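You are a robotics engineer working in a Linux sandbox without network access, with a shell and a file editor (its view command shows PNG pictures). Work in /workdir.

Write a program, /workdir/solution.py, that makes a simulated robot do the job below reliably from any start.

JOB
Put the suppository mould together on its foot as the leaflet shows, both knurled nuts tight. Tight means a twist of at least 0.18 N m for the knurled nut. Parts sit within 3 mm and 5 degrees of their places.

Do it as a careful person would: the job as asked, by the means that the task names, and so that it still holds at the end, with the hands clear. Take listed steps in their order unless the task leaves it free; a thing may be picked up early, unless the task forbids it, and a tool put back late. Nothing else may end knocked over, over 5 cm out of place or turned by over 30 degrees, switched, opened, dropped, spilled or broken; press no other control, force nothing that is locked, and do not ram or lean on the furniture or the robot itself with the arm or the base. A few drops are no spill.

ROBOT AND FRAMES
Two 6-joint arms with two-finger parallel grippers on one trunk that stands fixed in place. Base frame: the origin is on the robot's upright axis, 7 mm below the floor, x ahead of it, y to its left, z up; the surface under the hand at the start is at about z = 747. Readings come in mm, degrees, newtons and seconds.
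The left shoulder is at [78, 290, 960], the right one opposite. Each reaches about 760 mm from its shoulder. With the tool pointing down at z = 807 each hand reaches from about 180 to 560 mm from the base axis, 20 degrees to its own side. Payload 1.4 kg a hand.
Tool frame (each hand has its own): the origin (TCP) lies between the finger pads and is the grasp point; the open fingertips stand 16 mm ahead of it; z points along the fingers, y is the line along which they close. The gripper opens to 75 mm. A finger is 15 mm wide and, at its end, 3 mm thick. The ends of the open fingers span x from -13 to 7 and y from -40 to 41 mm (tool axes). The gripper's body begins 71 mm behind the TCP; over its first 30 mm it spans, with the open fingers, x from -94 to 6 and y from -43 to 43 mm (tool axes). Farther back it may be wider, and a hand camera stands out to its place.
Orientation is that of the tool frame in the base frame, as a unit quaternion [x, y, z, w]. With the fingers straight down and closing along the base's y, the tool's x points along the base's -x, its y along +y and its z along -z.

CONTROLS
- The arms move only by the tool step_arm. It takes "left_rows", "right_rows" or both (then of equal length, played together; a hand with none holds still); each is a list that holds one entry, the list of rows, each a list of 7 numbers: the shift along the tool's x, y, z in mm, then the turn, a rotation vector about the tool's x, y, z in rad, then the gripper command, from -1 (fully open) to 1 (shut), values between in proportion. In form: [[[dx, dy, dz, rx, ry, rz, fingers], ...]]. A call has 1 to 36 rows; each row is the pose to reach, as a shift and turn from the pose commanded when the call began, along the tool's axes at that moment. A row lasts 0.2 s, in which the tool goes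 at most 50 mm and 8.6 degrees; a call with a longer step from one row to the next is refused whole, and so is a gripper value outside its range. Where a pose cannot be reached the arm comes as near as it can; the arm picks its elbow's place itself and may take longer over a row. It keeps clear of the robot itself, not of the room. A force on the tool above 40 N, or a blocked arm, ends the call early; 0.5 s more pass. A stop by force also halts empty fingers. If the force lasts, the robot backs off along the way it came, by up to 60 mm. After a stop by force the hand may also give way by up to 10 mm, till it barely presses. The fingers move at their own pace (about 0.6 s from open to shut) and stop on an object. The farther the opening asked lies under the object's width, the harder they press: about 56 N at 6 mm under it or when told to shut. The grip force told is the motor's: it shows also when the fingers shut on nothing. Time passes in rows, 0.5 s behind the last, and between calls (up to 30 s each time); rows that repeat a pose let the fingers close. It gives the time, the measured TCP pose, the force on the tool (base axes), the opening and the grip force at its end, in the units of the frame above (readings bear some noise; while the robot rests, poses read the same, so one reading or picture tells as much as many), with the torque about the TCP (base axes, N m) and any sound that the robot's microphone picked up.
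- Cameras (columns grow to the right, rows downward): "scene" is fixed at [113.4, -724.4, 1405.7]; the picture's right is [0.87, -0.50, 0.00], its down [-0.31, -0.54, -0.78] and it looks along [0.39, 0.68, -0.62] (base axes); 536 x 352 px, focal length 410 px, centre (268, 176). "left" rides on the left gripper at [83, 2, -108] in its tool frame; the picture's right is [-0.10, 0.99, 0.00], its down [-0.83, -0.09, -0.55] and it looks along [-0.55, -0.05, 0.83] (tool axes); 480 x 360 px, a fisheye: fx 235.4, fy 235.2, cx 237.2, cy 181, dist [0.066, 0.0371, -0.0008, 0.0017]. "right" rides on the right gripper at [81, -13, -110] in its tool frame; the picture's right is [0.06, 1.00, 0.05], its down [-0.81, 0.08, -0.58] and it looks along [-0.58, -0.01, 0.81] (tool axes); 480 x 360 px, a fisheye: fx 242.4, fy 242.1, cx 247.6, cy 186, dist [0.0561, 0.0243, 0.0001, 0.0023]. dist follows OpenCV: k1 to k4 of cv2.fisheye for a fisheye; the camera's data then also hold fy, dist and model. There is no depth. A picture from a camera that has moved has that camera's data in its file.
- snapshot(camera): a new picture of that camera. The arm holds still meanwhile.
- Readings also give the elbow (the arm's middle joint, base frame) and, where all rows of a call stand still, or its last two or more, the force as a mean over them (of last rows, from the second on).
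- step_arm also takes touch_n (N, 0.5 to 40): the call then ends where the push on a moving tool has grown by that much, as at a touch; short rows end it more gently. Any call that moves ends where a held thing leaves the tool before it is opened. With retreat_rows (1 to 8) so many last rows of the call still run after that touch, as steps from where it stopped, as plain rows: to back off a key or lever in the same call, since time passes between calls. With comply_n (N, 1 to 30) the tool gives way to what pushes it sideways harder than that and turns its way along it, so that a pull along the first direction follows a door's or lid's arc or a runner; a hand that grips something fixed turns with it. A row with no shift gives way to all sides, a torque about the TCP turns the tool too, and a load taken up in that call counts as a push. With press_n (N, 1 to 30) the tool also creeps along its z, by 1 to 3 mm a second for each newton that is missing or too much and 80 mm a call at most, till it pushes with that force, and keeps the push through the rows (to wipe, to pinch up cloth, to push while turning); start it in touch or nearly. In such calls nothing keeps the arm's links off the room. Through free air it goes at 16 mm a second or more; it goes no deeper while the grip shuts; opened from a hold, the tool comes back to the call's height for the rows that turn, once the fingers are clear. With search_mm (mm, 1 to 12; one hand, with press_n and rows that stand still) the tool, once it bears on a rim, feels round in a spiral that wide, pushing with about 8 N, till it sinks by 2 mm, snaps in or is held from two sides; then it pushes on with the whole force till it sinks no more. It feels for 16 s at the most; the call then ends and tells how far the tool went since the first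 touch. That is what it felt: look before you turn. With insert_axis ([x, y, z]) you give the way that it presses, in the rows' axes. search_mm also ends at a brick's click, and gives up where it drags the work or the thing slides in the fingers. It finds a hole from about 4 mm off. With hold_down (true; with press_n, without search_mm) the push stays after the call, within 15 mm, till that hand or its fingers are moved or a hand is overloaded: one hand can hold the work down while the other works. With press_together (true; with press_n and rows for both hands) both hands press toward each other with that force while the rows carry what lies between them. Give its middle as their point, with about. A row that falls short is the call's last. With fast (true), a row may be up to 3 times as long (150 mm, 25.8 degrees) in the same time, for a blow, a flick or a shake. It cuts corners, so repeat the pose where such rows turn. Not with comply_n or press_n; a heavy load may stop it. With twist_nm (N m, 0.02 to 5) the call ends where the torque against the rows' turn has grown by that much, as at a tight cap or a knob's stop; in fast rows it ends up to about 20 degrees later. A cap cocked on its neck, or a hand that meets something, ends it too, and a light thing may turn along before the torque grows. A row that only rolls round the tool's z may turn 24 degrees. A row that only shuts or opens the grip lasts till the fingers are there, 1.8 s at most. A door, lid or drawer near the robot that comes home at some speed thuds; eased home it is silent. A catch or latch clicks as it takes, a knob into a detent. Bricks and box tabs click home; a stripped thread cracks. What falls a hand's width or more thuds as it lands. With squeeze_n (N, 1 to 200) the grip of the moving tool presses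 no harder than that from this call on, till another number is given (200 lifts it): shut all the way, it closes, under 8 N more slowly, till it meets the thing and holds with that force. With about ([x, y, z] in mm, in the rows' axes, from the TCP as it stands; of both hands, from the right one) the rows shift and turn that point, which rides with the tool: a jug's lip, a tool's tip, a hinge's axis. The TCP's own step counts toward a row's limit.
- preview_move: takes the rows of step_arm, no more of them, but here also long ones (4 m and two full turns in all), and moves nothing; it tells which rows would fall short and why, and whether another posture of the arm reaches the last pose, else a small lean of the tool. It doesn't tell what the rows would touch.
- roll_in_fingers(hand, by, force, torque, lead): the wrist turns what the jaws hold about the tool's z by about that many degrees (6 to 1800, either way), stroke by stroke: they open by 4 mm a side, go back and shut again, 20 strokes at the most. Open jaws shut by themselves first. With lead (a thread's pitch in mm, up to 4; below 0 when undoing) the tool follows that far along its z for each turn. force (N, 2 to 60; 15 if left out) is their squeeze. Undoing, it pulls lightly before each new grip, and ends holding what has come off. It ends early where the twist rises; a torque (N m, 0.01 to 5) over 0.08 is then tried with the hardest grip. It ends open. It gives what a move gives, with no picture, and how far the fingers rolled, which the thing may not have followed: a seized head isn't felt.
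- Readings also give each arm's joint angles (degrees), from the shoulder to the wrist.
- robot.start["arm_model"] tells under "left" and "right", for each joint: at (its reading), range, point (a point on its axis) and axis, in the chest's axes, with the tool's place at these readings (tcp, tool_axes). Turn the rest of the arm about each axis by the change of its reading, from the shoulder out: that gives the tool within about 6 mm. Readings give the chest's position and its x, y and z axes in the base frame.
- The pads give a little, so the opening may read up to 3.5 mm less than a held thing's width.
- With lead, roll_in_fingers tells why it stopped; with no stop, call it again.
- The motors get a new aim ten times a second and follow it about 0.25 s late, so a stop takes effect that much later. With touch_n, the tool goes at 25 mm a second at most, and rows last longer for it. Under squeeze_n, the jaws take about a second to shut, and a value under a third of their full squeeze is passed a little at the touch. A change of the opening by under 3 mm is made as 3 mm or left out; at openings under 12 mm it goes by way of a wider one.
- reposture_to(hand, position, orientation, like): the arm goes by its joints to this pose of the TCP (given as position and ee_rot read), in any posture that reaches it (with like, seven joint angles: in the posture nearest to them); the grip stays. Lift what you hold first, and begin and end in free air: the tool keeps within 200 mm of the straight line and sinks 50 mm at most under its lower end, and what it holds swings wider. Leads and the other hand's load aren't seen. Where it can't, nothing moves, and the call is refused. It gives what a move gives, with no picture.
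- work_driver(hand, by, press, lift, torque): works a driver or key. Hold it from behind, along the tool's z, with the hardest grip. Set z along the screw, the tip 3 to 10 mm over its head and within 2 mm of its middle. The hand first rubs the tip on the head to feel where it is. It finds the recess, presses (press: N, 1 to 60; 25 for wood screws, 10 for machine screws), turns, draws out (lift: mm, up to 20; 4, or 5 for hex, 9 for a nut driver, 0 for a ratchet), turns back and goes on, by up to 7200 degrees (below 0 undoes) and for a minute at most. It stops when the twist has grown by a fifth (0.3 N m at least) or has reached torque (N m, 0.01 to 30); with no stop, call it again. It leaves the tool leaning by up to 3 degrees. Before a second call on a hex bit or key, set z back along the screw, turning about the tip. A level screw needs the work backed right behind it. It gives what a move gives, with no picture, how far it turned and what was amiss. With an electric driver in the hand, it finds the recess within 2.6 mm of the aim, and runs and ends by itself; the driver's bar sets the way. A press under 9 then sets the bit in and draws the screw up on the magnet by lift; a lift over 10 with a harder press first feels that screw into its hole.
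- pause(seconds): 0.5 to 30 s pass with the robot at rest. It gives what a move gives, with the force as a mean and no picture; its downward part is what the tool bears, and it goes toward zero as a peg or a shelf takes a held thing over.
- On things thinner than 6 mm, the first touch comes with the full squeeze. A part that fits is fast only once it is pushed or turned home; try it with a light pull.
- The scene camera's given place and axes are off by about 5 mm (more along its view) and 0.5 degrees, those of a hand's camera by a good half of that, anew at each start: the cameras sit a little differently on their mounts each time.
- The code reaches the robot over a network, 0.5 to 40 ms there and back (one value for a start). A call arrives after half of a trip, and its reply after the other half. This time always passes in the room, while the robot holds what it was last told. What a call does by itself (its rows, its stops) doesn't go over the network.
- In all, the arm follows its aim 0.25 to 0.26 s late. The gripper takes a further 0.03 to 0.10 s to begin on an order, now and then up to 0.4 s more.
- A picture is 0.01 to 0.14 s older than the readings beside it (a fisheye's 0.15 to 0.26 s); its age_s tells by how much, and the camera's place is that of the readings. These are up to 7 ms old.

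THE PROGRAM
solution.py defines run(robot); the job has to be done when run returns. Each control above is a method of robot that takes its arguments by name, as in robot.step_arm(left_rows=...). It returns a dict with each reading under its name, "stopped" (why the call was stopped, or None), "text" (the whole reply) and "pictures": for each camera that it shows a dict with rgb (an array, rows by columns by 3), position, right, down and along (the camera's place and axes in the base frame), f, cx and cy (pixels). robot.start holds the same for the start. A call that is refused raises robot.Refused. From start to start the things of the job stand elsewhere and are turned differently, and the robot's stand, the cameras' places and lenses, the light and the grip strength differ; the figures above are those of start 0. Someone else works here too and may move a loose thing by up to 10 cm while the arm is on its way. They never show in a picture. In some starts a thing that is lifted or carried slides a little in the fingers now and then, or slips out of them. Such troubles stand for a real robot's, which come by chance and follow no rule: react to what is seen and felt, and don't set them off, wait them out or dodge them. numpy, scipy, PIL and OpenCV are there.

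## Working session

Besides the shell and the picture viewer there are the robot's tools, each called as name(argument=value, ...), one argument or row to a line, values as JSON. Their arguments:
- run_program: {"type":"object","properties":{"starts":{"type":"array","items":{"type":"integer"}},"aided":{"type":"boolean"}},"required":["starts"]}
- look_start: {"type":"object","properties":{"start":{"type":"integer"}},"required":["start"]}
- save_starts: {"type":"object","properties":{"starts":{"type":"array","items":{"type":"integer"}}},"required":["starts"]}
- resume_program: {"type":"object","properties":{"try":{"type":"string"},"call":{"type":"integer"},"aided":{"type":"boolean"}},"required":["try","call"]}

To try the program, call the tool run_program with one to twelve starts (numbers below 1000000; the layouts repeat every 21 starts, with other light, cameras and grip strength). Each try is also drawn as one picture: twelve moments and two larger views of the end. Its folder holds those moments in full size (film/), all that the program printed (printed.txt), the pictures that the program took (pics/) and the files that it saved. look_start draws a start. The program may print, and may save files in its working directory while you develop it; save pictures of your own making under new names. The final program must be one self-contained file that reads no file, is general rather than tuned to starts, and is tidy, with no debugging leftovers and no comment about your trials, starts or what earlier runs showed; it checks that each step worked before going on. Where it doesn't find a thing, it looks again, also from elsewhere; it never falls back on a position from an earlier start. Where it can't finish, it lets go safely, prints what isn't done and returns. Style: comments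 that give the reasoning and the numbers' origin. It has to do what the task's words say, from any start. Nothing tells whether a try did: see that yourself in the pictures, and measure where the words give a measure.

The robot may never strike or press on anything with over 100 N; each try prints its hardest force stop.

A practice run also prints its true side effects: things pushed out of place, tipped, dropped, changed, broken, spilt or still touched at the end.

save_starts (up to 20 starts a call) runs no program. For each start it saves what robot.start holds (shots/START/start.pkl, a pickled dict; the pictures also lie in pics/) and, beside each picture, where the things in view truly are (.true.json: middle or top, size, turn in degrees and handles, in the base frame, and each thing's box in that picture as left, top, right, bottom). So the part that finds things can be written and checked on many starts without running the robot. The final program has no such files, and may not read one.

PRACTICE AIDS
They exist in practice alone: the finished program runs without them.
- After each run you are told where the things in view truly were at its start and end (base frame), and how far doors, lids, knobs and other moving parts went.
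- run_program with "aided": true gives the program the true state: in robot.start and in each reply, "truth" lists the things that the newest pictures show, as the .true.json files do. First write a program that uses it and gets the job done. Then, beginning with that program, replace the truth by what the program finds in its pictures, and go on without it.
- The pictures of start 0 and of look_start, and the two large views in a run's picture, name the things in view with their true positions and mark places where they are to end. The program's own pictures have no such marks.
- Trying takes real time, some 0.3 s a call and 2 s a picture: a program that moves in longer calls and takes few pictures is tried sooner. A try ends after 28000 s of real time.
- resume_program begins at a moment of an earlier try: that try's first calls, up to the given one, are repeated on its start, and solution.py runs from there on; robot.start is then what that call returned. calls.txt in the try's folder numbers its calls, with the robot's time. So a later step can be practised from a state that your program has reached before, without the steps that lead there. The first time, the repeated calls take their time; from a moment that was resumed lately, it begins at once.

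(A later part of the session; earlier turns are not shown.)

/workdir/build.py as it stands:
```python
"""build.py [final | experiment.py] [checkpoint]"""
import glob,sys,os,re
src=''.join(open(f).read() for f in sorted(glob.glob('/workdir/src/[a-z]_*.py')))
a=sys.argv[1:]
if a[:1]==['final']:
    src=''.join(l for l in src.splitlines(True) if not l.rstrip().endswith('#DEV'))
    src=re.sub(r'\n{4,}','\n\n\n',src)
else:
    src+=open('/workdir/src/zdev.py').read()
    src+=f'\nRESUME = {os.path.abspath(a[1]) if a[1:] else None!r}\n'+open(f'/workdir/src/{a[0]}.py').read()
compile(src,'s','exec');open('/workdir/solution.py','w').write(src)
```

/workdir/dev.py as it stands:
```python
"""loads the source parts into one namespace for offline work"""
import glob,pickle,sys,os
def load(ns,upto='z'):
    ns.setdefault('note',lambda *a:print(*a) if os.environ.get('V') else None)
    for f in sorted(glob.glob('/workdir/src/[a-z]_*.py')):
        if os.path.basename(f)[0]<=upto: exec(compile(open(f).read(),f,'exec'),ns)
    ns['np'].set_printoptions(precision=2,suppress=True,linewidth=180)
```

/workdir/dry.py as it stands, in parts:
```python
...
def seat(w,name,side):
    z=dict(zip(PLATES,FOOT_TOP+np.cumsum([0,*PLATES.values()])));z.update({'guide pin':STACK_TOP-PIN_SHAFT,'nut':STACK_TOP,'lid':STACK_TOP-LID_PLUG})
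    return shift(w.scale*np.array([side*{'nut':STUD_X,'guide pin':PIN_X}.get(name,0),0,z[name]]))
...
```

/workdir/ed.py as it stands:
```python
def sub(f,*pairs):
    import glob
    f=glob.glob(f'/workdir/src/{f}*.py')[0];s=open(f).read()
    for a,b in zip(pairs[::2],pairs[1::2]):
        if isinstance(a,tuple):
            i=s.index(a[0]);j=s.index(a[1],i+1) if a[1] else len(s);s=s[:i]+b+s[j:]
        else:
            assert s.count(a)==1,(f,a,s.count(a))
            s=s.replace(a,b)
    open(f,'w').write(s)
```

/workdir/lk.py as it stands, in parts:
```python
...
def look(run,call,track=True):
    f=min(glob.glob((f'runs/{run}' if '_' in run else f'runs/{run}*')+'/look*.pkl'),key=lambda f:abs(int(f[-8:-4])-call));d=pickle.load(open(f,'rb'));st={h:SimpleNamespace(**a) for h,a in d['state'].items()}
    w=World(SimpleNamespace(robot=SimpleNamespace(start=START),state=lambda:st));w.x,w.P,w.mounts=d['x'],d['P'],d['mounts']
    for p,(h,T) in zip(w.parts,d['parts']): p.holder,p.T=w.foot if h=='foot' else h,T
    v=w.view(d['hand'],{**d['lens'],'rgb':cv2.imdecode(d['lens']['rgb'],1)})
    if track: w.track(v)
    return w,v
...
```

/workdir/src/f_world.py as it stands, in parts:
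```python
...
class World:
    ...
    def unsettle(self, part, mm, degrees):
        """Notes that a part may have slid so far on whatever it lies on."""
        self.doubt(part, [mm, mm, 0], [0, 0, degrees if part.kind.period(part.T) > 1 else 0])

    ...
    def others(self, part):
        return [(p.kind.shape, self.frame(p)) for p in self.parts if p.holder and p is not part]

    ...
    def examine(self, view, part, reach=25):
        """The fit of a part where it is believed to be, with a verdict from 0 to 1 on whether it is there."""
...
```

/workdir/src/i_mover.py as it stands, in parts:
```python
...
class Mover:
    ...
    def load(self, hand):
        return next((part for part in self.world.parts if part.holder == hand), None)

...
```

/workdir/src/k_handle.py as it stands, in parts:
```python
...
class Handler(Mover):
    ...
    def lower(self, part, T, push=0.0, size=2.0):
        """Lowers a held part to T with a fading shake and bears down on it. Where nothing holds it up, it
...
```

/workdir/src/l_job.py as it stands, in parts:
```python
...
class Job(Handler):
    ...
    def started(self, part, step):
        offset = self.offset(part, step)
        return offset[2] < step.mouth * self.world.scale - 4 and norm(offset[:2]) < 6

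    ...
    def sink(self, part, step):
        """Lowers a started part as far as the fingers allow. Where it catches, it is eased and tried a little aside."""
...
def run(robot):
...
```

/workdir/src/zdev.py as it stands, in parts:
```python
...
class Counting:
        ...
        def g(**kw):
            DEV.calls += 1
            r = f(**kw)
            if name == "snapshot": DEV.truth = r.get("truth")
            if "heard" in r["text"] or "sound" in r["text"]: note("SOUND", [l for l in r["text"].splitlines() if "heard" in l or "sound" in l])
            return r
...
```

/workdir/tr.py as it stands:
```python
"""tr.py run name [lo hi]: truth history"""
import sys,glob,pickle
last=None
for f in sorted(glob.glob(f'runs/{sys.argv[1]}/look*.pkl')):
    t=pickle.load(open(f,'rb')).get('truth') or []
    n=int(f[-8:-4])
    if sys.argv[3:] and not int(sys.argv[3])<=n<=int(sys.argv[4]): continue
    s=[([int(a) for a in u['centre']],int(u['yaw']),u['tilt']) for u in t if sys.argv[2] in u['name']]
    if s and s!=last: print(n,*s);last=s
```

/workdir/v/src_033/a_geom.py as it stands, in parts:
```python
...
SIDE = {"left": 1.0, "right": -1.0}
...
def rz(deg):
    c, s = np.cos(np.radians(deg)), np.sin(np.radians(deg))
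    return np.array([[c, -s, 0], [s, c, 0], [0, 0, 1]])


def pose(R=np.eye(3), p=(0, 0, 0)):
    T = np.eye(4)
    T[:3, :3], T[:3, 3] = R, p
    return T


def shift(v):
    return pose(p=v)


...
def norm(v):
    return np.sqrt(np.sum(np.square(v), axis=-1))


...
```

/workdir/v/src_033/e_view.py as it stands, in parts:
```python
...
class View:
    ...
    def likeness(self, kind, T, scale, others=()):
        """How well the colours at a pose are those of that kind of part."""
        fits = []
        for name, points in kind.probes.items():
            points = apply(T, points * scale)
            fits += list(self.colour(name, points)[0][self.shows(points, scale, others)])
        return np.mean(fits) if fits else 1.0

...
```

```bash
cd /workdir && python3 - <<'E'
from ed import sub
sub('l_',
('    def started','    def hover'),
'''    def started(self, part, step):
        """Whether a part would stay where it is if it were let go: a nut does on top of its stud."""
        offset = self.offset(part, step) - step.mouth * self.world.scale * Z
        above, aside = (1.5, 3) if part.name == "nut" else (-4, 6)
        return offset[2] < above and norm(offset[:2]) < aside

''',
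('    def sink','            aside = rz(90'),
'''    def sink(self, part, step):
        """Lowers a started part. Where it catches, it is eased and tried a little aside. A pin that is
        held aslant would jam, so it is left to slide the last bit by itself."""
        hand, top = part.holder, self.offset(part, step)[2]
        rest = 9 if part.name == "guide pin" and part.grip.way == 0 else 0
        for height in np.linspace(top, rest, 2 + int(abs(top) / 16))[1:]:
            short = self.lower(part, self.seat(part, step, height * Z), 2.0)
        for attempt in range(6):
            if short < 1.5 or rest:
                break
''')
E
python3 build.py x0
```

```text
(no output)
```

run_program(
  starts=[0,15,2,3],
  aided=true,
)

```text
start 0: the program ran to its end; ended at 2038 s after 681 calls; force stops 0; side effects: none; picture: runs/034_start0/film.png
truly, at the start (base frame, mm): tip plate middle [477.0, 156.0, 754.0], turned 107.0 degrees; barrel plate middle [678.0, -182.0, 756.0], turned -92.0 degrees; pouring frame middle [639.0, 132.0, 752.0], turned 96.0 degrees; guide pin middle [470.0, -330.0, 753.0], turned 166.0 degrees; guide pin middle [399.0, -88.0, 753.0], turned -11.0 degrees; dust lid middle [444.0, -413.0, 759.0], turned 111.0 degrees; knurled nut middle [439.0, -177.0, 761.0], turned 52.0 degrees; knurled nut middle [440.0, 31.0, 761.0], turned 170.0 degrees; pin block middle [496.0, -13.0, 763.0], turned -136.0 degrees; mould foot middle [574.0, -147.0, 779.0], turned -100.0 degrees
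truly, at the end (base frame, mm): tip plate middle [462.0, -171.0, 770.0], turned 83.0 degrees; barrel plate middle [462.0, -171.0, 785.0], turned -97.0 degrees; pouring frame middle [462.0, -171.0, 798.0], turned 83.0 degrees; guide pin middle [456.0, -221.0, 791.0], turned 166.0 degrees; guide pin middle [468.0, -120.0, 791.0], turned 20.0 degrees; dust lid middle [462.0, -170.0, 809.0], turned -97.0 degrees; knurled nut middle [453.0, -244.0, 816.0], turned 173.0 degrees; knurled nut middle [471.0, -98.0, 816.0], turned 30.0 degrees; mould foot middle [462.0, -171.0, 779.0], turned -97.0 degrees
The mould is together and both nuts are tight.
2207 1

start 15: the program ran to its end; ended at 1411 s after 501 calls; force stops 0; side effects: none; picture: runs/034_start15/film.png
truly, at the start (base frame, mm): tip plate middle [483.0, 41.0, 748.0], turned 56.0 degrees; barrel plate middle [534.0, -539.0, 751.0], turned 75.0 degrees; pouring frame middle [648.0, -10.0, 746.0], turned 30.0 degrees; guide pin middle [357.0, -189.0, 748.0], turned -25.0 degrees; guide pin middle [294.0, -100.0, 748.0], turned 42.0 degrees; dust lid middle [406.0, -620.0, 755.0], turned -4.0 degrees; knurled nut middle [466.0, -503.0, 756.0], turned -47.0 degrees; knurled nut middle [197.0, -333.0, 756.0], turned -110.0 degrees; pin block middle [366.0, -272.0, 788.0], turned 92.0 degrees; mould foot middle [497.0, -294.0, 776.0], turned -89.0 degrees
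truly, at the end (base frame, mm): tip plate middle [496.0, -294.0, 766.0], turned 91.0 degrees; barrel plate middle [496.0, -294.0, 783.0], turned -89.0 degrees; pouring frame middle [496.0, -293.0, 798.0], turned 91.0 degrees; guide pin middle [496.0, -351.0, 790.0], turned 106.0 degrees; guide pin middle [495.0, -237.0, 790.0], turned -169.0 degrees; dust lid middle [495.0, -294.0, 810.0], turned -89.0 degrees; knurled nut middle [497.0, -376.0, 818.0], turned 29.0 degrees; knurled nut middle [495.0, -212.0, 818.0], turned -44.0 degrees; pin block middle [366.0, -272.0, 788.0], turned 92.0 degrees; mould foot middle [496.0, -294.0, 776.0], turned -89.0 degrees
The mould is together and both nuts are tight.
1733 2

start 2: the program ran to its end; ended at 2776 s after 925 calls; force stops 0; side effects: none; picture: runs/034_start2/film.png
truly, at the start (base frame, mm): tip plate middle [352.0, 193.0, 742.0], turned -31.0 degrees; barrel plate middle [739.0, -303.0, 744.0], turned 105.0 degrees; pouring frame middle [599.0, 255.0, 740.0], turned -16.0 degrees; guide pin middle [396.0, -4.0, 741.0], turned -101.0 degrees; guide pin middle [513.0, -146.0, 741.0], turned 85.0 degrees; dust lid middle [434.0, -299.0, 748.0], turned 37.0 degrees; knurled nut middle [550.0, 144.0, 750.0], turned -104.0 degrees; knurled nut middle [406.0, -108.0, 750.0], turned -178.0 degrees; pin block middle [480.0, 56.0, 752.0], turned -33.0 degrees; mould foot middle [631.0, -48.0, 770.0], turned -80.0 degrees
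truly, at the end (base frame, mm): tip plate middle [438.0, -179.0, 760.0], turned 69.0 degrees; barrel plate middle [438.0, -179.0, 776.0], turned -111.0 degrees; pouring frame middle [438.0, -179.0, 791.0], turned -111.0 degrees; guide pin middle [458.0, -127.0, 783.0], turned 64.0 degrees; guide pin middle [418.0, -232.0, 783.0], turned 144.0 degrees; dust lid middle [439.0, -179.0, 803.0], turned 69.0 degrees; knurled nut middle [468.0, -103.0, 811.0], turned -24.0 degrees; knurled nut middle [410.0, -255.0, 811.0], turned -123.0 degrees; mould foot middle [439.0, -179.0, 770.0], turned -111.0 degrees
The mould is together and both nuts are tight.
2937 8

start 3: the program ran to its end; ended at 1906 s after 671 calls; force stops 0; side effects: none; picture: runs/034_start3/film.png
truly, at the start (base frame, mm): tip plate middle [581.0, -332.0, 749.0], turned -10.0 degrees; barrel plate middle [397.0, 227.0, 751.0], turned 131.0 degrees; pouring frame middle [543.0, 275.0, 747.0], turned -74.0 degrees; guide pin middle [572.0, 132.0, 748.0], turned -18.0 degrees; guide pin middle [391.0, 76.0, 748.0], turned 85.0 degrees; dust lid middle [402.0, -150.0, 754.0], turned -25.0 degrees; knurled nut middle [469.0, -256.0, 756.0], turned -59.0 degrees; knurled nut middle [403.0, -99.0, 756.0], turned 115.0 degrees; pin block middle [464.0, 65.0, 785.0], turned 91.0 degrees; mould foot middle [606.0, -40.0, 774.0], turned -119.0 degrees
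truly, at the end (base frame, mm): tip plate middle [433.0, -185.0, 765.0], turned 58.0 degrees; barrel plate middle [433.0, -184.0, 780.0], turned -122.0 degrees; pouring frame middle [433.0, -184.0, 794.0], turned 58.0 degrees; guide pin middle [406.0, -229.0, 787.0], turned -1.0 degrees; guide pin middle [461.0, -140.0, 787.0], turned -36.0 degrees; dust lid middle [434.0, -184.0, 806.0], turned 58.0 degrees; knurled nut middle [394.0, -249.0, 813.0], turned 26.0 degrees; knurled nut middle [474.0, -121.0, 813.0], turned 78.0 degrees; mould foot middle [434.0, -185.0, 774.0], turned -122.0 degrees
The mould is together and both nuts are tight.
2100 2
```

```bash
cd /workdir && cp -r src v/src_034 && for s in 0 15 2 3; do echo "== $s"; grep -E "MISHAP|SOUND|GONE|seek|sighting|jolted|caught|seated.*False|tight|engage [1-9]" runs/034_start$s/notes.txt | cut -c1-140; done
```

```text
== 0
128 MISHAP the foot is not where it was
303   caught 6.16
411   engage 1 [-0.  0.] [  0.78   1.25 -11.12] 0.63
445   seated [ 0.13 -0.02  8.16] False
448   jolted lid 0.63 1.00 [ 0.38 -1.5   0.01 -0.   -0.   -0.04]
530   tight [-0.75 -0.4   0.32]
550   jolted guide pin 0.80 1.00 [-0.03 -0.   -0.66  0.47  0.47  0.  ]
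556   seated [-0.01  0.23  8.51] False
646   tight [-0.76 -0.75  1.5 ]
670   jolted pouring frame 0.79 1.00 [-0.23 -0.06 -2.22 -0.95  0.07  0.11]
== 15
161 MISHAP the right arm stopped: stopped in row 12 (right hand): the held thing left the tool; the commanded pose is now the measured one
165 seek guide pin [ 416.04 -146.34   49.9 ]
168   sighting (np.float64(0.88), array([ 419.66, -157.55,  744.91]), 0, 232)
207 MISHAP the right arm stopped: stopped in row 7 (right hand): the held thing left the tool; the commanded pose is now the measured one
211 seek guide pin [277.9  -83.31  32.  ]
215   sighting (np.float64(0.86), array([287.76, -71.62, 743.66]), 0, 243)
264   jolted nut 0.59 0.92 [-0.04 -0.42 -0.77  0.43 -0.03 -0.01]
270   seated [ 0.22 -0.17  8.34] False
355   tight [-0.32  0.01  0.78]
391   jolted nut 0.01 0.88 [ 0.38 -0.39 -2.46  0.48  0.29  0.  ]
401   seated [ 0.28 -0.06  8.48] False
470   tight [-0.13 -0.54  0.88]
485   jolted lid 0.61 1.00 [-0.11 -0.79 -3.7  -1.97  0.32 -0.14]
== 2
44   jolted lid 0.71 0.97 [ 0.15  2.1   0.24 -0.03  0.03 -1.02]
133   jolted pin block 0.59 0.74 [ 0.1   1.81 -0.08 -0.   -0.   -1.18]
330   caught 38.63
355 MISHAP the barrel plate is not where it was
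359 GONE barrel plate table [ 692.2  -325.71    0.04] 0
467 MISHAP the guide pin is not between the fingers
471   jolted guide pin 0.13 0.91 [10.03 -3.21 -0.   -0.   -0.   -2.63]
479 MISHAP the guide pin is not between the fingers
492 MISHAP the guide pin is not between the fingers
505 MISHAP the guide pin is not between the fingers
516 MISHAP the guide pin is not between the fingers
529 MISHAP the guide pin is not between the fingers
542 MISHAP the guide pin is not between the fingers
595   engage 1 [-0.  0.] [-0.09  0.86 -2.39] 0.55
600   engage 2 [ 0.06 -0.8 ] [ 0.03  0.85 -2.88] 0.35
605   engage 3 [0.71 0.88] [-0.76  0.82 -3.34] 0.64
610   engage 4 [-1.37 -0.19] [-1.3   1.08 -5.01] 0.60
620 GONE nut table [295.7   15.15   0.01] 0
698   seated [ 0.13 -0.17  7.3 ] False
701   jolted guide pin 0.60 0.93 [-0.35 -0.1   0.1  -0.3   1.01  0.  ]
770   tight [-0.4  -0.33  0.39]
814   jolted pouring frame 0.71 0.97 [ 0.83 -0.29 -0.33  0.13 -0.49 -0.06]
820   seated [ 0.17 -0.02  6.97] False
894   tight [-0.4  -0.92  0.13]
== 3
428   seated [ 0.38 -0.04  7.4 ] False
512   tight [ 0.01 -0.1  -0.03]
526 MISHAP the nut is not where it was
527 GONE foot None [ 425.81 -189.69    0.16] 0
527 seek foot [ 425.81 -189.69    0.16]
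531   sighting None
535   sighting (np.float64(0.98), array([ 426.96, -189.5 ,  743.71]), 0, 347)
550   seated [0.4  0.12 6.72] False
636   tight [ 0.23 -0.23  0.18]
639 GONE lid table [318.26 -88.77   0.  ] 0
639 MISHAP the lid has been moved
```

View /workdir/runs/034_start2/film.png

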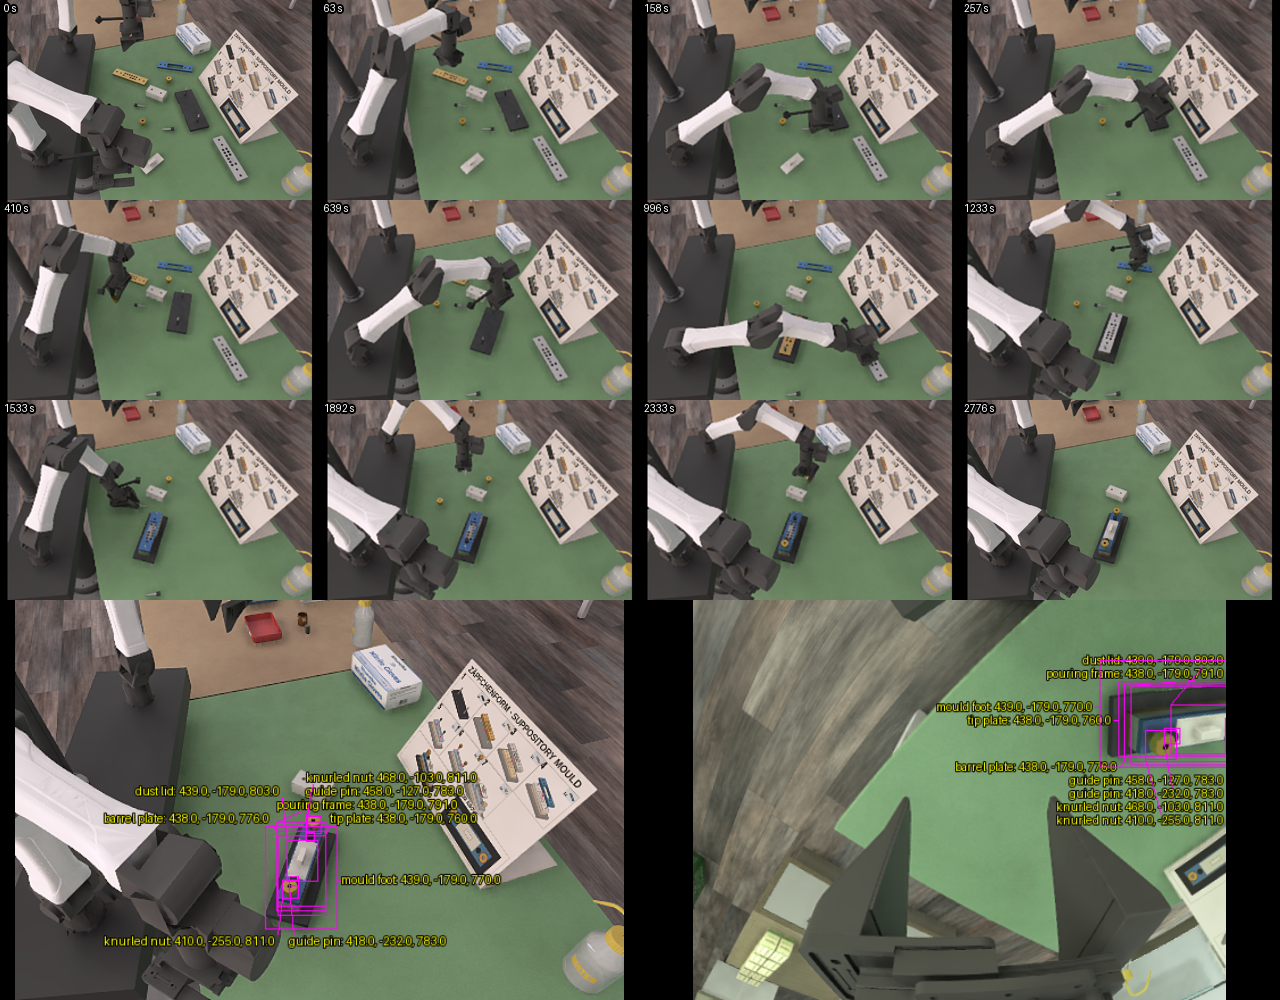

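```bash
cd /workdir && awk '$1>=455 && $1<=620' runs/034_start2/notes.txt | grep -E "pick|shut|hand|set down|lower|engage|fit|seated" | cut -c1-110; python3 tr.py 034_start2 "guide" 455 560 | cut -c1-90;  echo; awk '$1>=320 && $1<=375' runs/034_start2/notes.txt | grep -vE "settle|look" | cut -c1-110; cat ls.py
```

```text
458   seated [-0.08  0.61 -0.9 ] True
458 pick right guide pin -30 0 way 0
467   shut 0.00 16.43
471 pick right guide pin -30 0 way 0
479   shut 21.40 16.43
483 pick right guide pin -30 0 way 0
492   shut 21.40 16.43
496 pick right guide pin -30 0 way 0
505   shut 21.60 16.43
509 pick right guide pin -30 0 way 0
516   shut 21.40 16.43
520 pick right guide pin -30 0 way 0
529   shut 21.40 16.43
533 pick right guide pin -30 0 way 0
542   shut 21.40 16.43
546 pick right guide pin 20 0 way 0
555   shut 15.00 16.43
556   in hand [ 0.14 -0.24 -0.63] [ 0.    0.19 -0.6 ]
558 set down guide pin [ 313.3  -576.96  737.87]
563   lower [0.7  0.35 1.25] [ 0.34 -0.06  0.11] [-1.1, 0.2, 0.4]
567 pick right guide pin -30 0 way 0
575   shut 15.00 16.43
576   in hand [-0.08  1.22  1.79] [-0.77  0.08  0.9 ]
578 fit guide pin
587   lower [-0.08 -1.09 -0.29] [-0.18 -0.09 -0.26] [-0.5, 0.3, 0.4]
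588   lower [ 0.51 -1.29 -0.62] [-0.16 -0.14 -0.29] [-0.3, 0.4, 1.0]
589   lower [ 0.08 -1.09 -0.85] [-0.12  0.11 -0.34] [0.0, -0.5, 2.2]
590   engage 0 [0. 0.] [-1.13 -1.56  0.21] 0.19
591   lower [ 1.48 -0.01  0.94] [ 0.13 -0.2  -0.18] [0.2, 0.2, -1.0]
592   lower [ 0.08 -0.81 -1.38] [-0.11 -0.04 -0.21] [-0.3, 0.0, -0.7]
593   lower [-0.12 -0.99 -1.71] [-0.08  0.15 -0.21] [0.5, 0.3, -0.4]
594   lower [-0.15 -1.24 -2.62] [-0.42  0.02 -0.02] [1.9, 1.1, 0.4]
595   engage 1 [-0.  0.] [-0.09  0.86 -2.39] 0.55
596   lower [-1.48  0.35 -0.89] [0.04 0.28 0.  ] [-0.5, 0.4, 0.1]
597   lower [-1.56 -0.98 -2.2 ] [ 0.03  0.36 -0.29] [-0.4, 0.1, -0.8]
598   lower [-1.96 -0.02 -2.48] [ 0.09  0.45 -0.24] [1.3, 0.1, 0.5]
599   lower [-1.68 -0.17 -3.57] [-0.08  0.45 -0.23] [1.5, 0.8, 0.4]
600   engage 2 [ 0.06 -0.8 ] [ 0.03  0.85 -2.88] 0.35
601   lower [-0.8   0.35 -0.25] [ 0.06  0.1  -0.05] [0.7, 0.5, -0.7]
602   lower [-1.07 -1.16 -1.83] [ 0.02  0.17 -0.28] [-0.9, -0.3, -1.0]
603   lower [-1.09 -0.59 -3.06] [-0.22  0.15 -0.13] [1.7, 0.0, -1.4]
604   lower [-1.38 -1.88 -3.43] [-0.48  0.5  -0.3 ] [2.0, 0.1, 0.2]
605   engage 3 [0.71 0.88] [-0.76  0.82 -3.34] 0.64
606   lower [-1.16  0.19 -1.35] [ 0.04  0.24 -0.19] [0.0, 0.5, -0.9]
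607   lower [-1.97 -0.49 -2.11] [-0.25  0.57 -0.2 ] [-0.1, 0.7, -0.9]
608   lower [-2.45  0.01 -3.15] [-0.02  0.45 -0.1 ] [0.8, 0.4, -0.4]
609   lower [-2.18 -1.3  -5.5 ] [-0.38  0.65 -0.26] [2.6, 1.8, 0.1]
610   engage 4 [-1.37 -0.19] [-1.3   1.08 -5.01] 0.60
611   lower [-1.1  -0.77 -2.56] [-0.15  0.34 -0.03] [1.3, 0.9, 1.1]
612   lower [-1.47  0.12 -2.56] [-0.16  0.35 -0.01] [0.8, 0.9, 0.7]
613   lower [-1.46 -1.13 -2.8 ] [-0.29  0.3  -0.19] [1.7, 0.7, -1.1]
617   seated [-0.16  0.21 -0.39] True
617 pick left guide pin 0 0 way 0
458 ([396, -4, 741], -101, 83) ([428, -418, 742], 91, 83)
471 ([407, -6, 742], -90, 83) ([428, -418, 742], 91, 83)
509 ([406, -7, 741], -92, 84) ([428, -418, 742], 91, 83)
556 ([406, -7, 741], -92, 84) ([428, -417, 741], 92, 83)
558 ([406, -7, 741], -92, 84) ([428, -417, 786], 92, 83)

324   lower [-0.52  0.26 -0.62] [0.25 0.22 0.03] [-0.1, -0.3, -2.8]
325   lower [-1.35  0.32 -4.71] [ 0.1   0.41 -0.13] [0.6, 0.5, -3.7]
326   lower [-2.04  0.24 -8.32] [0.26 0.8  0.01] [0.6, 0.3, -3.8]
327   engage 0 [0. 0.] [-0.16  1.12 -8.25] 0.61
328   lower [ 0.17 -0.61 11.76] [-0.02 -0.24 -0.23] [-0.9, 0.4, 4.4]
329   lower [ 0.29  0.25 25.15] [-0.1  -0.54 -0.13] [-1.3, -0.3, 10.7]
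330   lower [ 0.47 -0.36 38.63] [-0.35 -0.57 -0.22] [-1.2, 0.9, 16.3]
330   caught 38.63
331   lower [ 0.42 -0.66  2.63] [-0.03 -0.18  0.12] [-0.7, -0.7, -3.0]
333   lower [ 0.76 -0.66  0.27] [-0.07 -0.07  0.02] [0.9, 0.9, -2.1]
337   seated [-0.48  0.64 -0.27] True
337 [883] CHECKPOINT barrel plate
337 pull right barrel plate [ 41.63 -22.9   18.74] [-38.65 -10.32   0.01] lean 47.02 19
347   haul [-2.9  -0.77 -2.5 ] [ 0.99 -1.17  2.98]
348   haul [-2.8  -0.89 -2.5 ] [ 0.43 -1.    2.53]
349   haul [-2.76 -0.99 -2.5 ] [ 0.03 -1.57  1.96]
350   haul [-2.75 -1.15 -2.5 ] [1.01 0.08 2.06]
351   haul [-2.65 -1.14 -2.5 ] [1.18 0.93 2.07]
355 MISHAP the barrel plate is not where it was
355 [935] CHECKPOINT barrel plate
359 GONE barrel plate table [ 692.2  -325.71    0.04] 0
359 pull right barrel plate [  0.   -22.9   18.74] [-31.49 -24.67   0.  ] lean 36.00 14
371   haul [-2.36 -1.85 -2.5 ] [1.97 2.21 2.98]
372   haul [-2.16 -1.63 -2.5 ] [0.93 1.56 2.37]
373   haul [-2.07 -1.47 -2.5 ] [-0.52  0.06  2.22]
374   haul [-2.12 -1.47 -2.5 ] [0.63 1.5  2.44]
"""ls.py run lo hi [cols] [scale]: montage of the overlays"""
import sys,glob,cv2,numpy as np
a=sys.argv;fs=[f for f in sorted(glob.glob(f'runs/{a[1]}/look*.jpg')) if int(a[2])<=int(f[-8:-4])<=int(a[3])]
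cols=int(a[4]) if a[4:] else 3;k=float(a[5]) if a[5:] else 1.35/cols
ims=[]
for f in fs:
    im=cv2.resize(cv2.imread(f),None,fx=k,fy=k,interpolation=cv2.INTER_AREA);cv2.putText(im,f[-8:-4],(3,15),0,.5,(0,255,255));ims.append(im)
while len(ims)%cols: ims.append(ims[0]*0)
cv2.imwrite('v/m.png',np.vstack([np.hstack(ims[i:i+cols]) for i in range(0,len(ims),cols)]))
```

```bash
cd /workdir && awk '$1>=458 && $1<=482' runs/034_start2/notes.txt | cut -c1-140; python3 ls.py 034_start2 459 483 3; sed -n '464,469p' runs/034_start2/calls.txt | cut -c1-200
```

```text
458   look r pour:0.98/0.8/1.5
458   seated [-0.08  0.61 -0.9 ] True
458 [1241] CHECKPOINT guide pin
458 pick right guide pin -30 0 way 0
460   look r pin :0.98/1.0/2.6 !nut:0.88/0.2/1.0 guid:0.80/1.0/0.5
461   settle [-1.02  1.81  0.49] [0.03 0.09 0.1 ] lag [ 0.23  0.04 -0.32  0.38 -0.07  0.16]
462   look r pin :0.99/0.8/1.9 guid:0.87/1.0/1.0
464   settle [ -2.35  -0.78 -10.9 ] [ 0.51  0.45 -0.26] lag [ 0.1   1.39  0.47 -1.85 -0.58  0.52]
465   settle [ -2.59  -1.32 -11.16] [ 0.57  1.2  -0.53] lag [-0.11  1.32  0.13 -1.03 -1.25  0.71]
466   settle [-0.93 -2.29 -9.36] [ 0.12  0.69 -0.38] lag [-0.2   1.22  0.17 -1.01 -0.64  0.31]
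467   shut 0.00 16.43
467 MISHAP the guide pin is not between the fingers
467 [1267] CHECKPOINT guide pin
471   jolted guide pin 0.13 0.91 [10.03 -3.21 -0.   -0.   -0.   -2.63]
471   look r pin :0.99/1.0/3.2 guid:0.91/0.8/2.1
471 pick right guide pin -30 0 way 0
473   look r pin :1.00/1.0/2.6 !nut:0.00/0.1/0.0 guid:0.82/1.0/0.4
474   settle [-1.24  0.71 -0.38] [-0.11 -0.02 -0.04] lag [ 0.24  0.15 -0.17  0.25  0.11  0.3 ]
475   look r pour:0.97/0.3/1.6 pin :1.00/0.9/1.1 guid:0.86/1.0/1.0
477   settle [-1.34  0.53 -0.44] [-0.17  0.21 -0.03] lag [ 0.18  0.12 -0.26  0.5  -0.07  0.25]
478   settle [-0.7   0.91 -0.51] [ 0.03 -0.06  0.04] lag [ 0.17  0.14 -0.09 -0.04  0.06  0.14]
479   shut 21.40 16.43
479 MISHAP the guide pin is not between the fingers
479 [1285] CHECKPOINT guide pin
464 1383.3 s step_arm
465 1389.2 s step_arm
466 1395.1 s step_arm
467 1396.4 s step_arm
468 1397.2 s step_arm
469 1398.3 s step_arm
```

View /workdir/v/m.png

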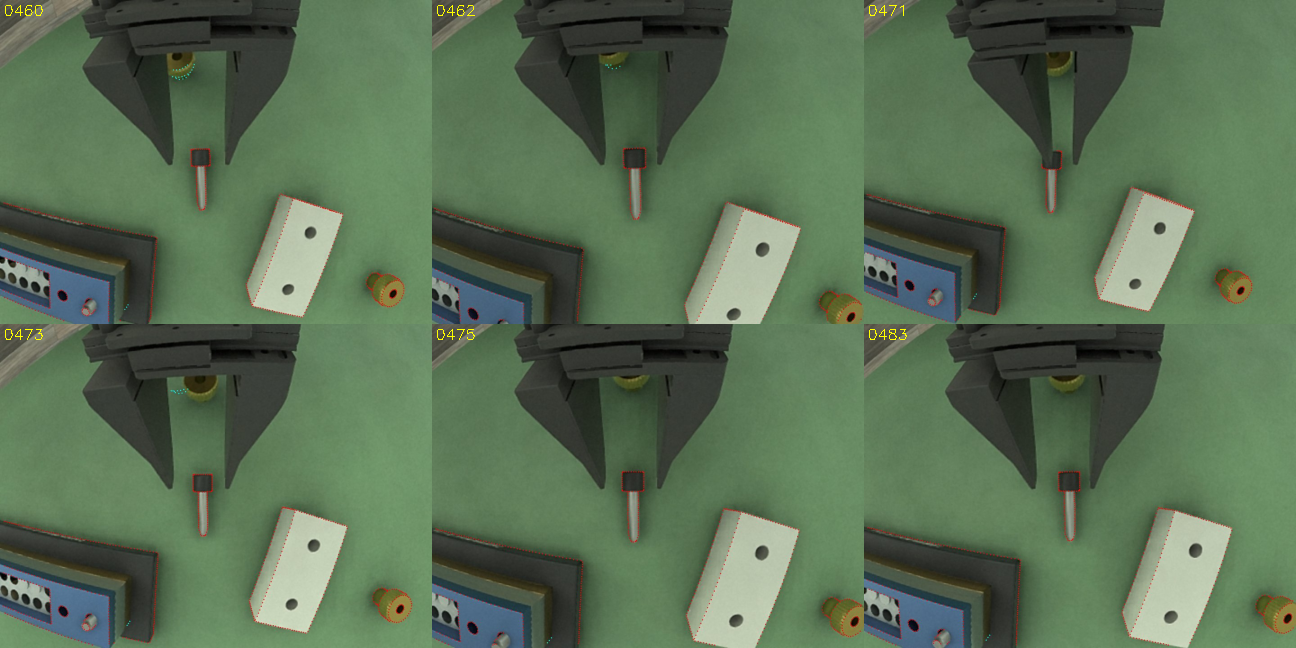

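```bash
cd /workdir && python3 tr.py 034_start2 "barrel" 330 400 | cut -c1-90; grep -hE "moved" runs/034_start{0,2,3}/notes.txt | cut -c1-90 | awk 'NR%3==0'; python3 tr.py 034_start0 "foot" 105 135;  awk '$1>=112 && $1<=133' runs/034_start0/notes.txt | grep -vE "settle" | cut -c1-130; python3 - <<'E'
import cv2,numpy as np
fs=['034_start2/look0355','034_start0/look0128','034_start3/look0526','034_start3/look0527','034_start15/look0391','034_start15/look0485']
ims=[cv2.resize(cv2.imread(f'runs/{f}.jpg'),None,fx=.5,fy=.5,interpolation=cv2.INTER_AREA) for f in fs]
cv2.imwrite('v/m.png',np.vstack([np.hstack(ims[:3]),np.hstack(ims[3:])]))
E
awk '$1>=513 && $1<=527' runs/034_start3/notes.txt | grep -vE "settle" | cut -c1-150; grep -E "^355" runs/034_start2/notes.txt
```

```text
332 ([739, -303, 744], 105, 0)
355 ([700, -321, 744], 128, 0)
378 ([664, -356, 744], 135, 0)
390 ([663, -356, 744], 135, 0)
392 ([660, -356, 778], 135, 1)
395 ([442, -186, 837], -112, 1)
397 ([399, -165, 842], -111, 1)
399 ([438, -179, 824], -110, 0)
106   moved [-36.11  -9.1   -0.  ] surprise [1.86 3.66 0.05]
161   moved [-40.68  -0.05  -0.  ] surprise [ 3.44 -0.61  2.4 ]
99   moved [-35.9   -0.74  -0.  ] surprise [-0.66 -2.37  2.64]
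169   moved [-33.72 -13.63  -0.  ] surprise [3.05 6.74 2.72]
222   moved [-22.83 -37.25  -0.  ] surprise [1.89 8.64 3.27]
268   moved [-35.04 -17.16  -0.  ] surprise [2.48 6.14 3.65]
77   moved [-32.65 -14.47  -0.  ] surprise [-0.43  5.26  3.42]
122   moved [-38.47 -18.32  -0.  ] surprise [2.41 7.13 3.26]
169   moved [-15.64 -32.86  -0.  ] surprise [0.28 6.76 3.2 ]
106 ([518, -164, 779], -88, 0)
123 ([501, -176, 779], -98, 0)
116   haul [-5.15 -2.97 -1.  ] [-6.62 -3.75 -0.85]
117   haul [-5.81 -3.35 -1.  ] [ 1.52 -2.98  0.46]
118   haul [-5.66 -3.65 -1.  ] [-5.81 -6.94  0.08]
119   haul [-6.24 -4.34 -1.  ] [-2.   -5.59  0.7 ]
123   look r foot:0.89/0.9/1.4
123   moved [-32.65 -14.41  -0.  ] surprise [1.77 2.52 0.23]
123 [323] CHECKPOINT tip plate
123 pull right foot [73.64  0.   37.76] [-40.   0.   0.] lean 0.00 0
125   look r pin :0.99/0.8/1.2 guid:0.85/1.0/0.7
128   look r !foot:0.67/0.7/0.3 pin :0.99/0.8/1.2 guid:0.86/1.0/0.6
128 MISHAP the foot is not where it was
128 [337] CHECKPOINT tip plate
130   look r pin :1.00/0.9/0.9 guid:0.90/1.0/1.2
130 pull right foot [73.64  0.   37.77] [-40.   0.   0.] lean 0.01 0
132   look r pin :1.00/0.8/1.5 guid:0.91/1.0/0.1
514   look r foot:0.98/0.4/0.8 pour:0.98/0.7/2.7 nut:0.86/0.7/2.2 nut:0.84/1.0/0.1 guid:0.81/0.5/1.1 guid:1.00/0.7/0.4
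516   look r foot:0.98/0.4/1.1 pour:0.97/0.6/2.7 !nut:0.49/0.1/0.4 nut:0.75/1.0/0.6 guid:0.76/0.5/1.2 guid:1.00/0.7/0.9
521   shut 25.70 27.45
522   look r foot:0.99/0.4/0.9 pour:0.96/0.5/0.7 !pin :0.70/0.8/0.9 nut:0.69/0.6/0.3 !guid:0.58/0.2/0.6 guid:1.00/0.6/0.9
522   in hand [-0.57  0.03 -2.39] [ 0.18 -0.   -0.07]
524   look r foot:0.99/0.4/1.1 pour:0.98/0.6/2.3 nut:0.72/0.6/0.6 nut:0.85/0.6/0.8 guid:0.82/0.5/0.8 guid:1.00/0.7/0.4
524 fit nut
526   look r !foot:0.64/0.5/1.3 pour:0.92/0.8/1.5 !nut:0.54/0.6/0.5
526 MISHAP the nut is not where it was
526 [1692] CHECKPOINT nut
527   look r !foot:0.57/0.5/0.9 pour:0.94/0.7/0.3 !nut:0.50/0.6/0.5
527 GONE foot None [ 425.81 -189.69    0.16] 0
527 seek foot [ 425.81 -189.69    0.16]
355   look r !barr:0.18/0.6/1.9
355 MISHAP the barrel plate is not where it was
355 [935] CHECKPOINT barrel plate
```

View /workdir/v/m.png

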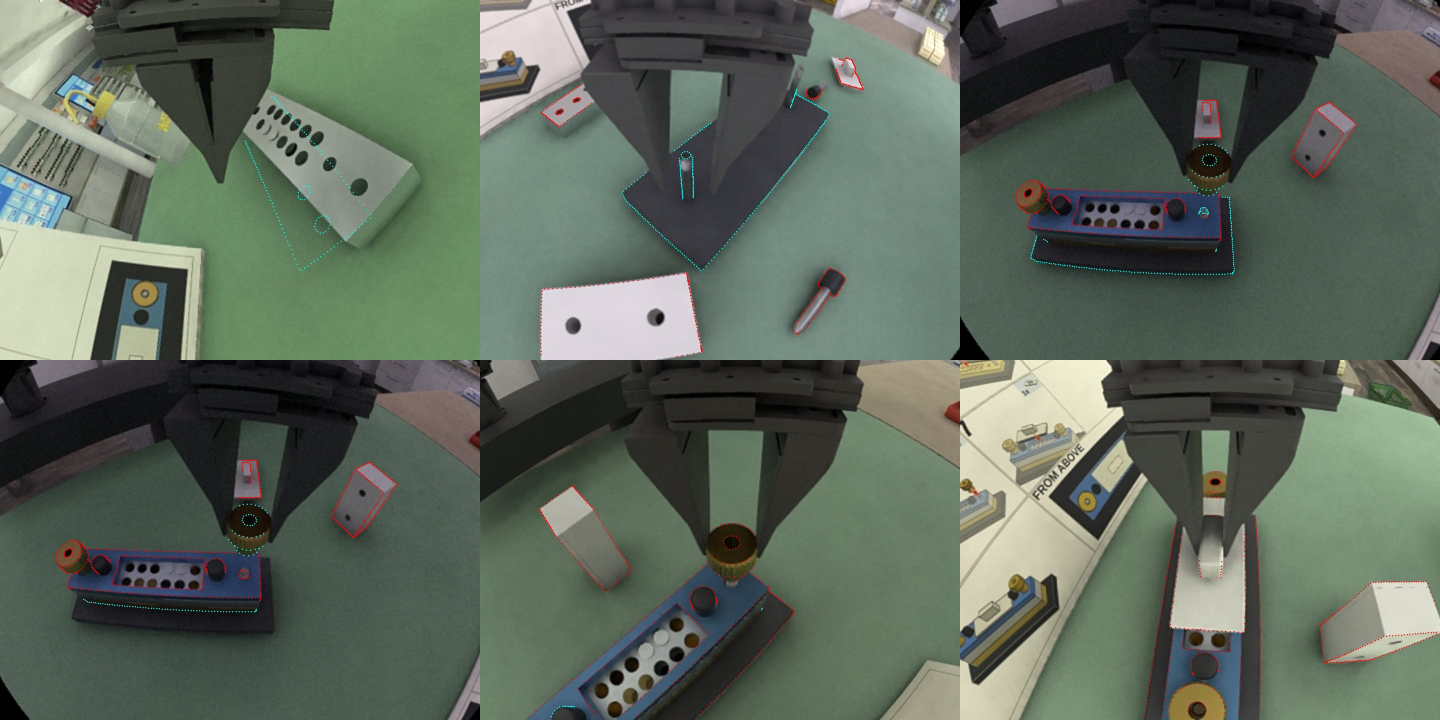

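```bash
cd /workdir && cat > t16.py <<'E'
"""verdict statistics of true and displaced fits"""
from lk import *
rng=np.random.default_rng(0);rows=[]
for run in sys.argv[2:]:
    for f in sorted(glob.glob(f'runs/{run}/look*.pkl'))[::2]:
        n=int(f[-8:-4]);w,v=look(run,n)
        for p,fit in v.fits.items():
            if not fit or not p.holder or norm(fit.T[:3,3]-v.eye)>300 or fit.share<.28 and fit.size<40: continue
            lk_=v.likeness(p.kind,fit.T,fit.scale,w.others(p));T=p.T;P=w.P.copy()
            a=rng.uniform(0,360);p.T=shift(rz(a)@X*rng.uniform(12,50))@T@pose(rz(rng.uniform(-20,20)));w.unsettle(p,1,1);g=w.examine(v,p);p.T=T;w.P=P
            ok=g and not (g.share<.28 and g.size<40)
            rows.append((run,n,p.name,'hand' if p.holder in SIDE else 'table' if p.holder=='table' else 'mould',fit.verdict,fit.support,lk_,g.verdict if ok else np.nan,g.support if ok else np.nan))
pickle.dump(rows,open(sys.argv[1],'wb'))
E
export OMP_NUM_THREADS=1 OPENBLAS_NUM_THREADS=1
(python3 t16.py v/a.pkl 034_start0 034_start3 033_start7 & python3 t16.py v/b.pkl 034_start2 034_start15 033_start9; wait)
python3 - <<'E'
import pickle,numpy as np,collections
np.set_printoptions(precision=2,suppress=True)
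R=pickle.load(open('v/a.pkl','rb'))+pickle.load(open('v/b.pkl','rb'));D=collections.defaultdict(list)
for r in R: D[r[2:4]].append(r[4:])
for k,a in sorted(D.items()):
    a=np.array(a);print(k[0][:6],k[1],len(a),'verd',np.percentile(a[:,0],[1,5,50]),'supp',np.percentile(a[:,1],[1,5]),'like',np.percentile(a[:,2],[1,5,50]),'false v',np.nanpercentile(a[:,3],[95,100]),'s',np.nanpercentile(a[:,4],[95,100]))
E
```

```text
barrel hand 16 verd [0.92 0.93 0.97] supp [0.92 0.93] like [0.67 0.8  1.  ] false v [0.44 0.49] s [0.44 0.49]
barrel mould 25 verd [0.   0.   0.79] supp [0.29 0.39] like [0.24 1.   1.  ] false v [0.01 0.06] s [0.12 0.2 ]
barrel table 26 verd [0.37 0.95 1.  ] supp [0.38 0.95] like [0.58 0.69 1.  ] false v [0.3  0.34] s [0.33 0.41]
foot table 285 verd [0.52 0.56 0.92] supp [0.52 0.56] like [0.9  0.98 1.  ] false v [0.21 0.83] s [0.33 0.85]
guide  hand 39 verd [0.78 0.81 0.93] supp [0.78 0.81] like [0.66 0.69 1.  ] false v [0.37 0.68] s [0.45 0.68]
guide  mould 192 verd [0.64 0.71 0.92] supp [0.64 0.71] like [0.73 0.76 1.  ] false v [0.17 0.38] s [0.35 0.5 ]
guide  table 143 verd [0.49 0.61 0.86] supp [0.49 0.61] like [0.76 0.87 1.  ] false v [0.04 0.18] s [0.26 0.38]
lid hand 14 verd [0.96 0.97 1.  ] supp [0.96 0.97] like [0.92 0.92 1.  ] false v [0.23 0.4 ] s [0.34 0.4 ]
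lid mould 6 verd [0.91 0.91 0.96] supp [0.91 0.91] like [1. 1. 1.] false v [0.27 0.31] s [0.29 0.31]
lid table 84 verd [0.83 0.89 0.98] supp [0.83 0.89] like [0.92 1.   1.  ] false v [0.32 0.49] s [0.34 0.49]
nut hand 33 verd [0.52 0.67 0.94] supp [0.52 0.67] like [0.79 0.86 0.99] false v [0.08 0.19] s [0.2  0.26]
nut mould 136 verd [0.72 0.81 0.9 ] supp [0.75 0.82] like [0.54 0.72 0.9 ] false v [0.19 0.35] s [0.29 0.39]
nut table 153 verd [0.73 0.79 0.91] supp [0.73 0.79] like [0.85 0.95 1.  ] false v [0.11 0.26] s [0.15 0.26]
pin bl table 162 verd [0.68 0.83 0.95] supp [0.68 0.83] like [0.81 0.87 1.  ] false v [0.25 0.54] s [0.27 0.54]
pourin hand 18 verd [0.88 0.89 0.96] supp [0.88 0.89] like [0.52 0.75 1.  ] false v [0.17 0.18] s [0.2  0.34]
pourin mould 176 verd [0.73 0.84 0.94] supp [0.73 0.84] like [0.54 1.   1.  ] false v [0.24 0.54] s [0.27 0.54]
pourin table 32 verd [0.91 0.95 0.99] supp [0.91 0.95] like [0.56 0.9  1.  ] false v [0.48 0.61] s [0.48 0.61]
tip pl hand 16 verd [0.98 0.99 1.  ] supp [0.98 0.99] like [1. 1. 1.] false v [0.13 0.19] s [0.14 0.19]
tip pl mould 6 verd [0.99 0.99 1.  ] supp [0.99 0.99] like [1. 1. 1.] false v [0.11 0.12] s [0.12 0.12]
tip pl table 35 verd [0.34 0.98 1.  ] supp [0.34 0.98] like [0.58 1.   1.  ] false v [0.17 0.57] s [0.29 0.57]
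```

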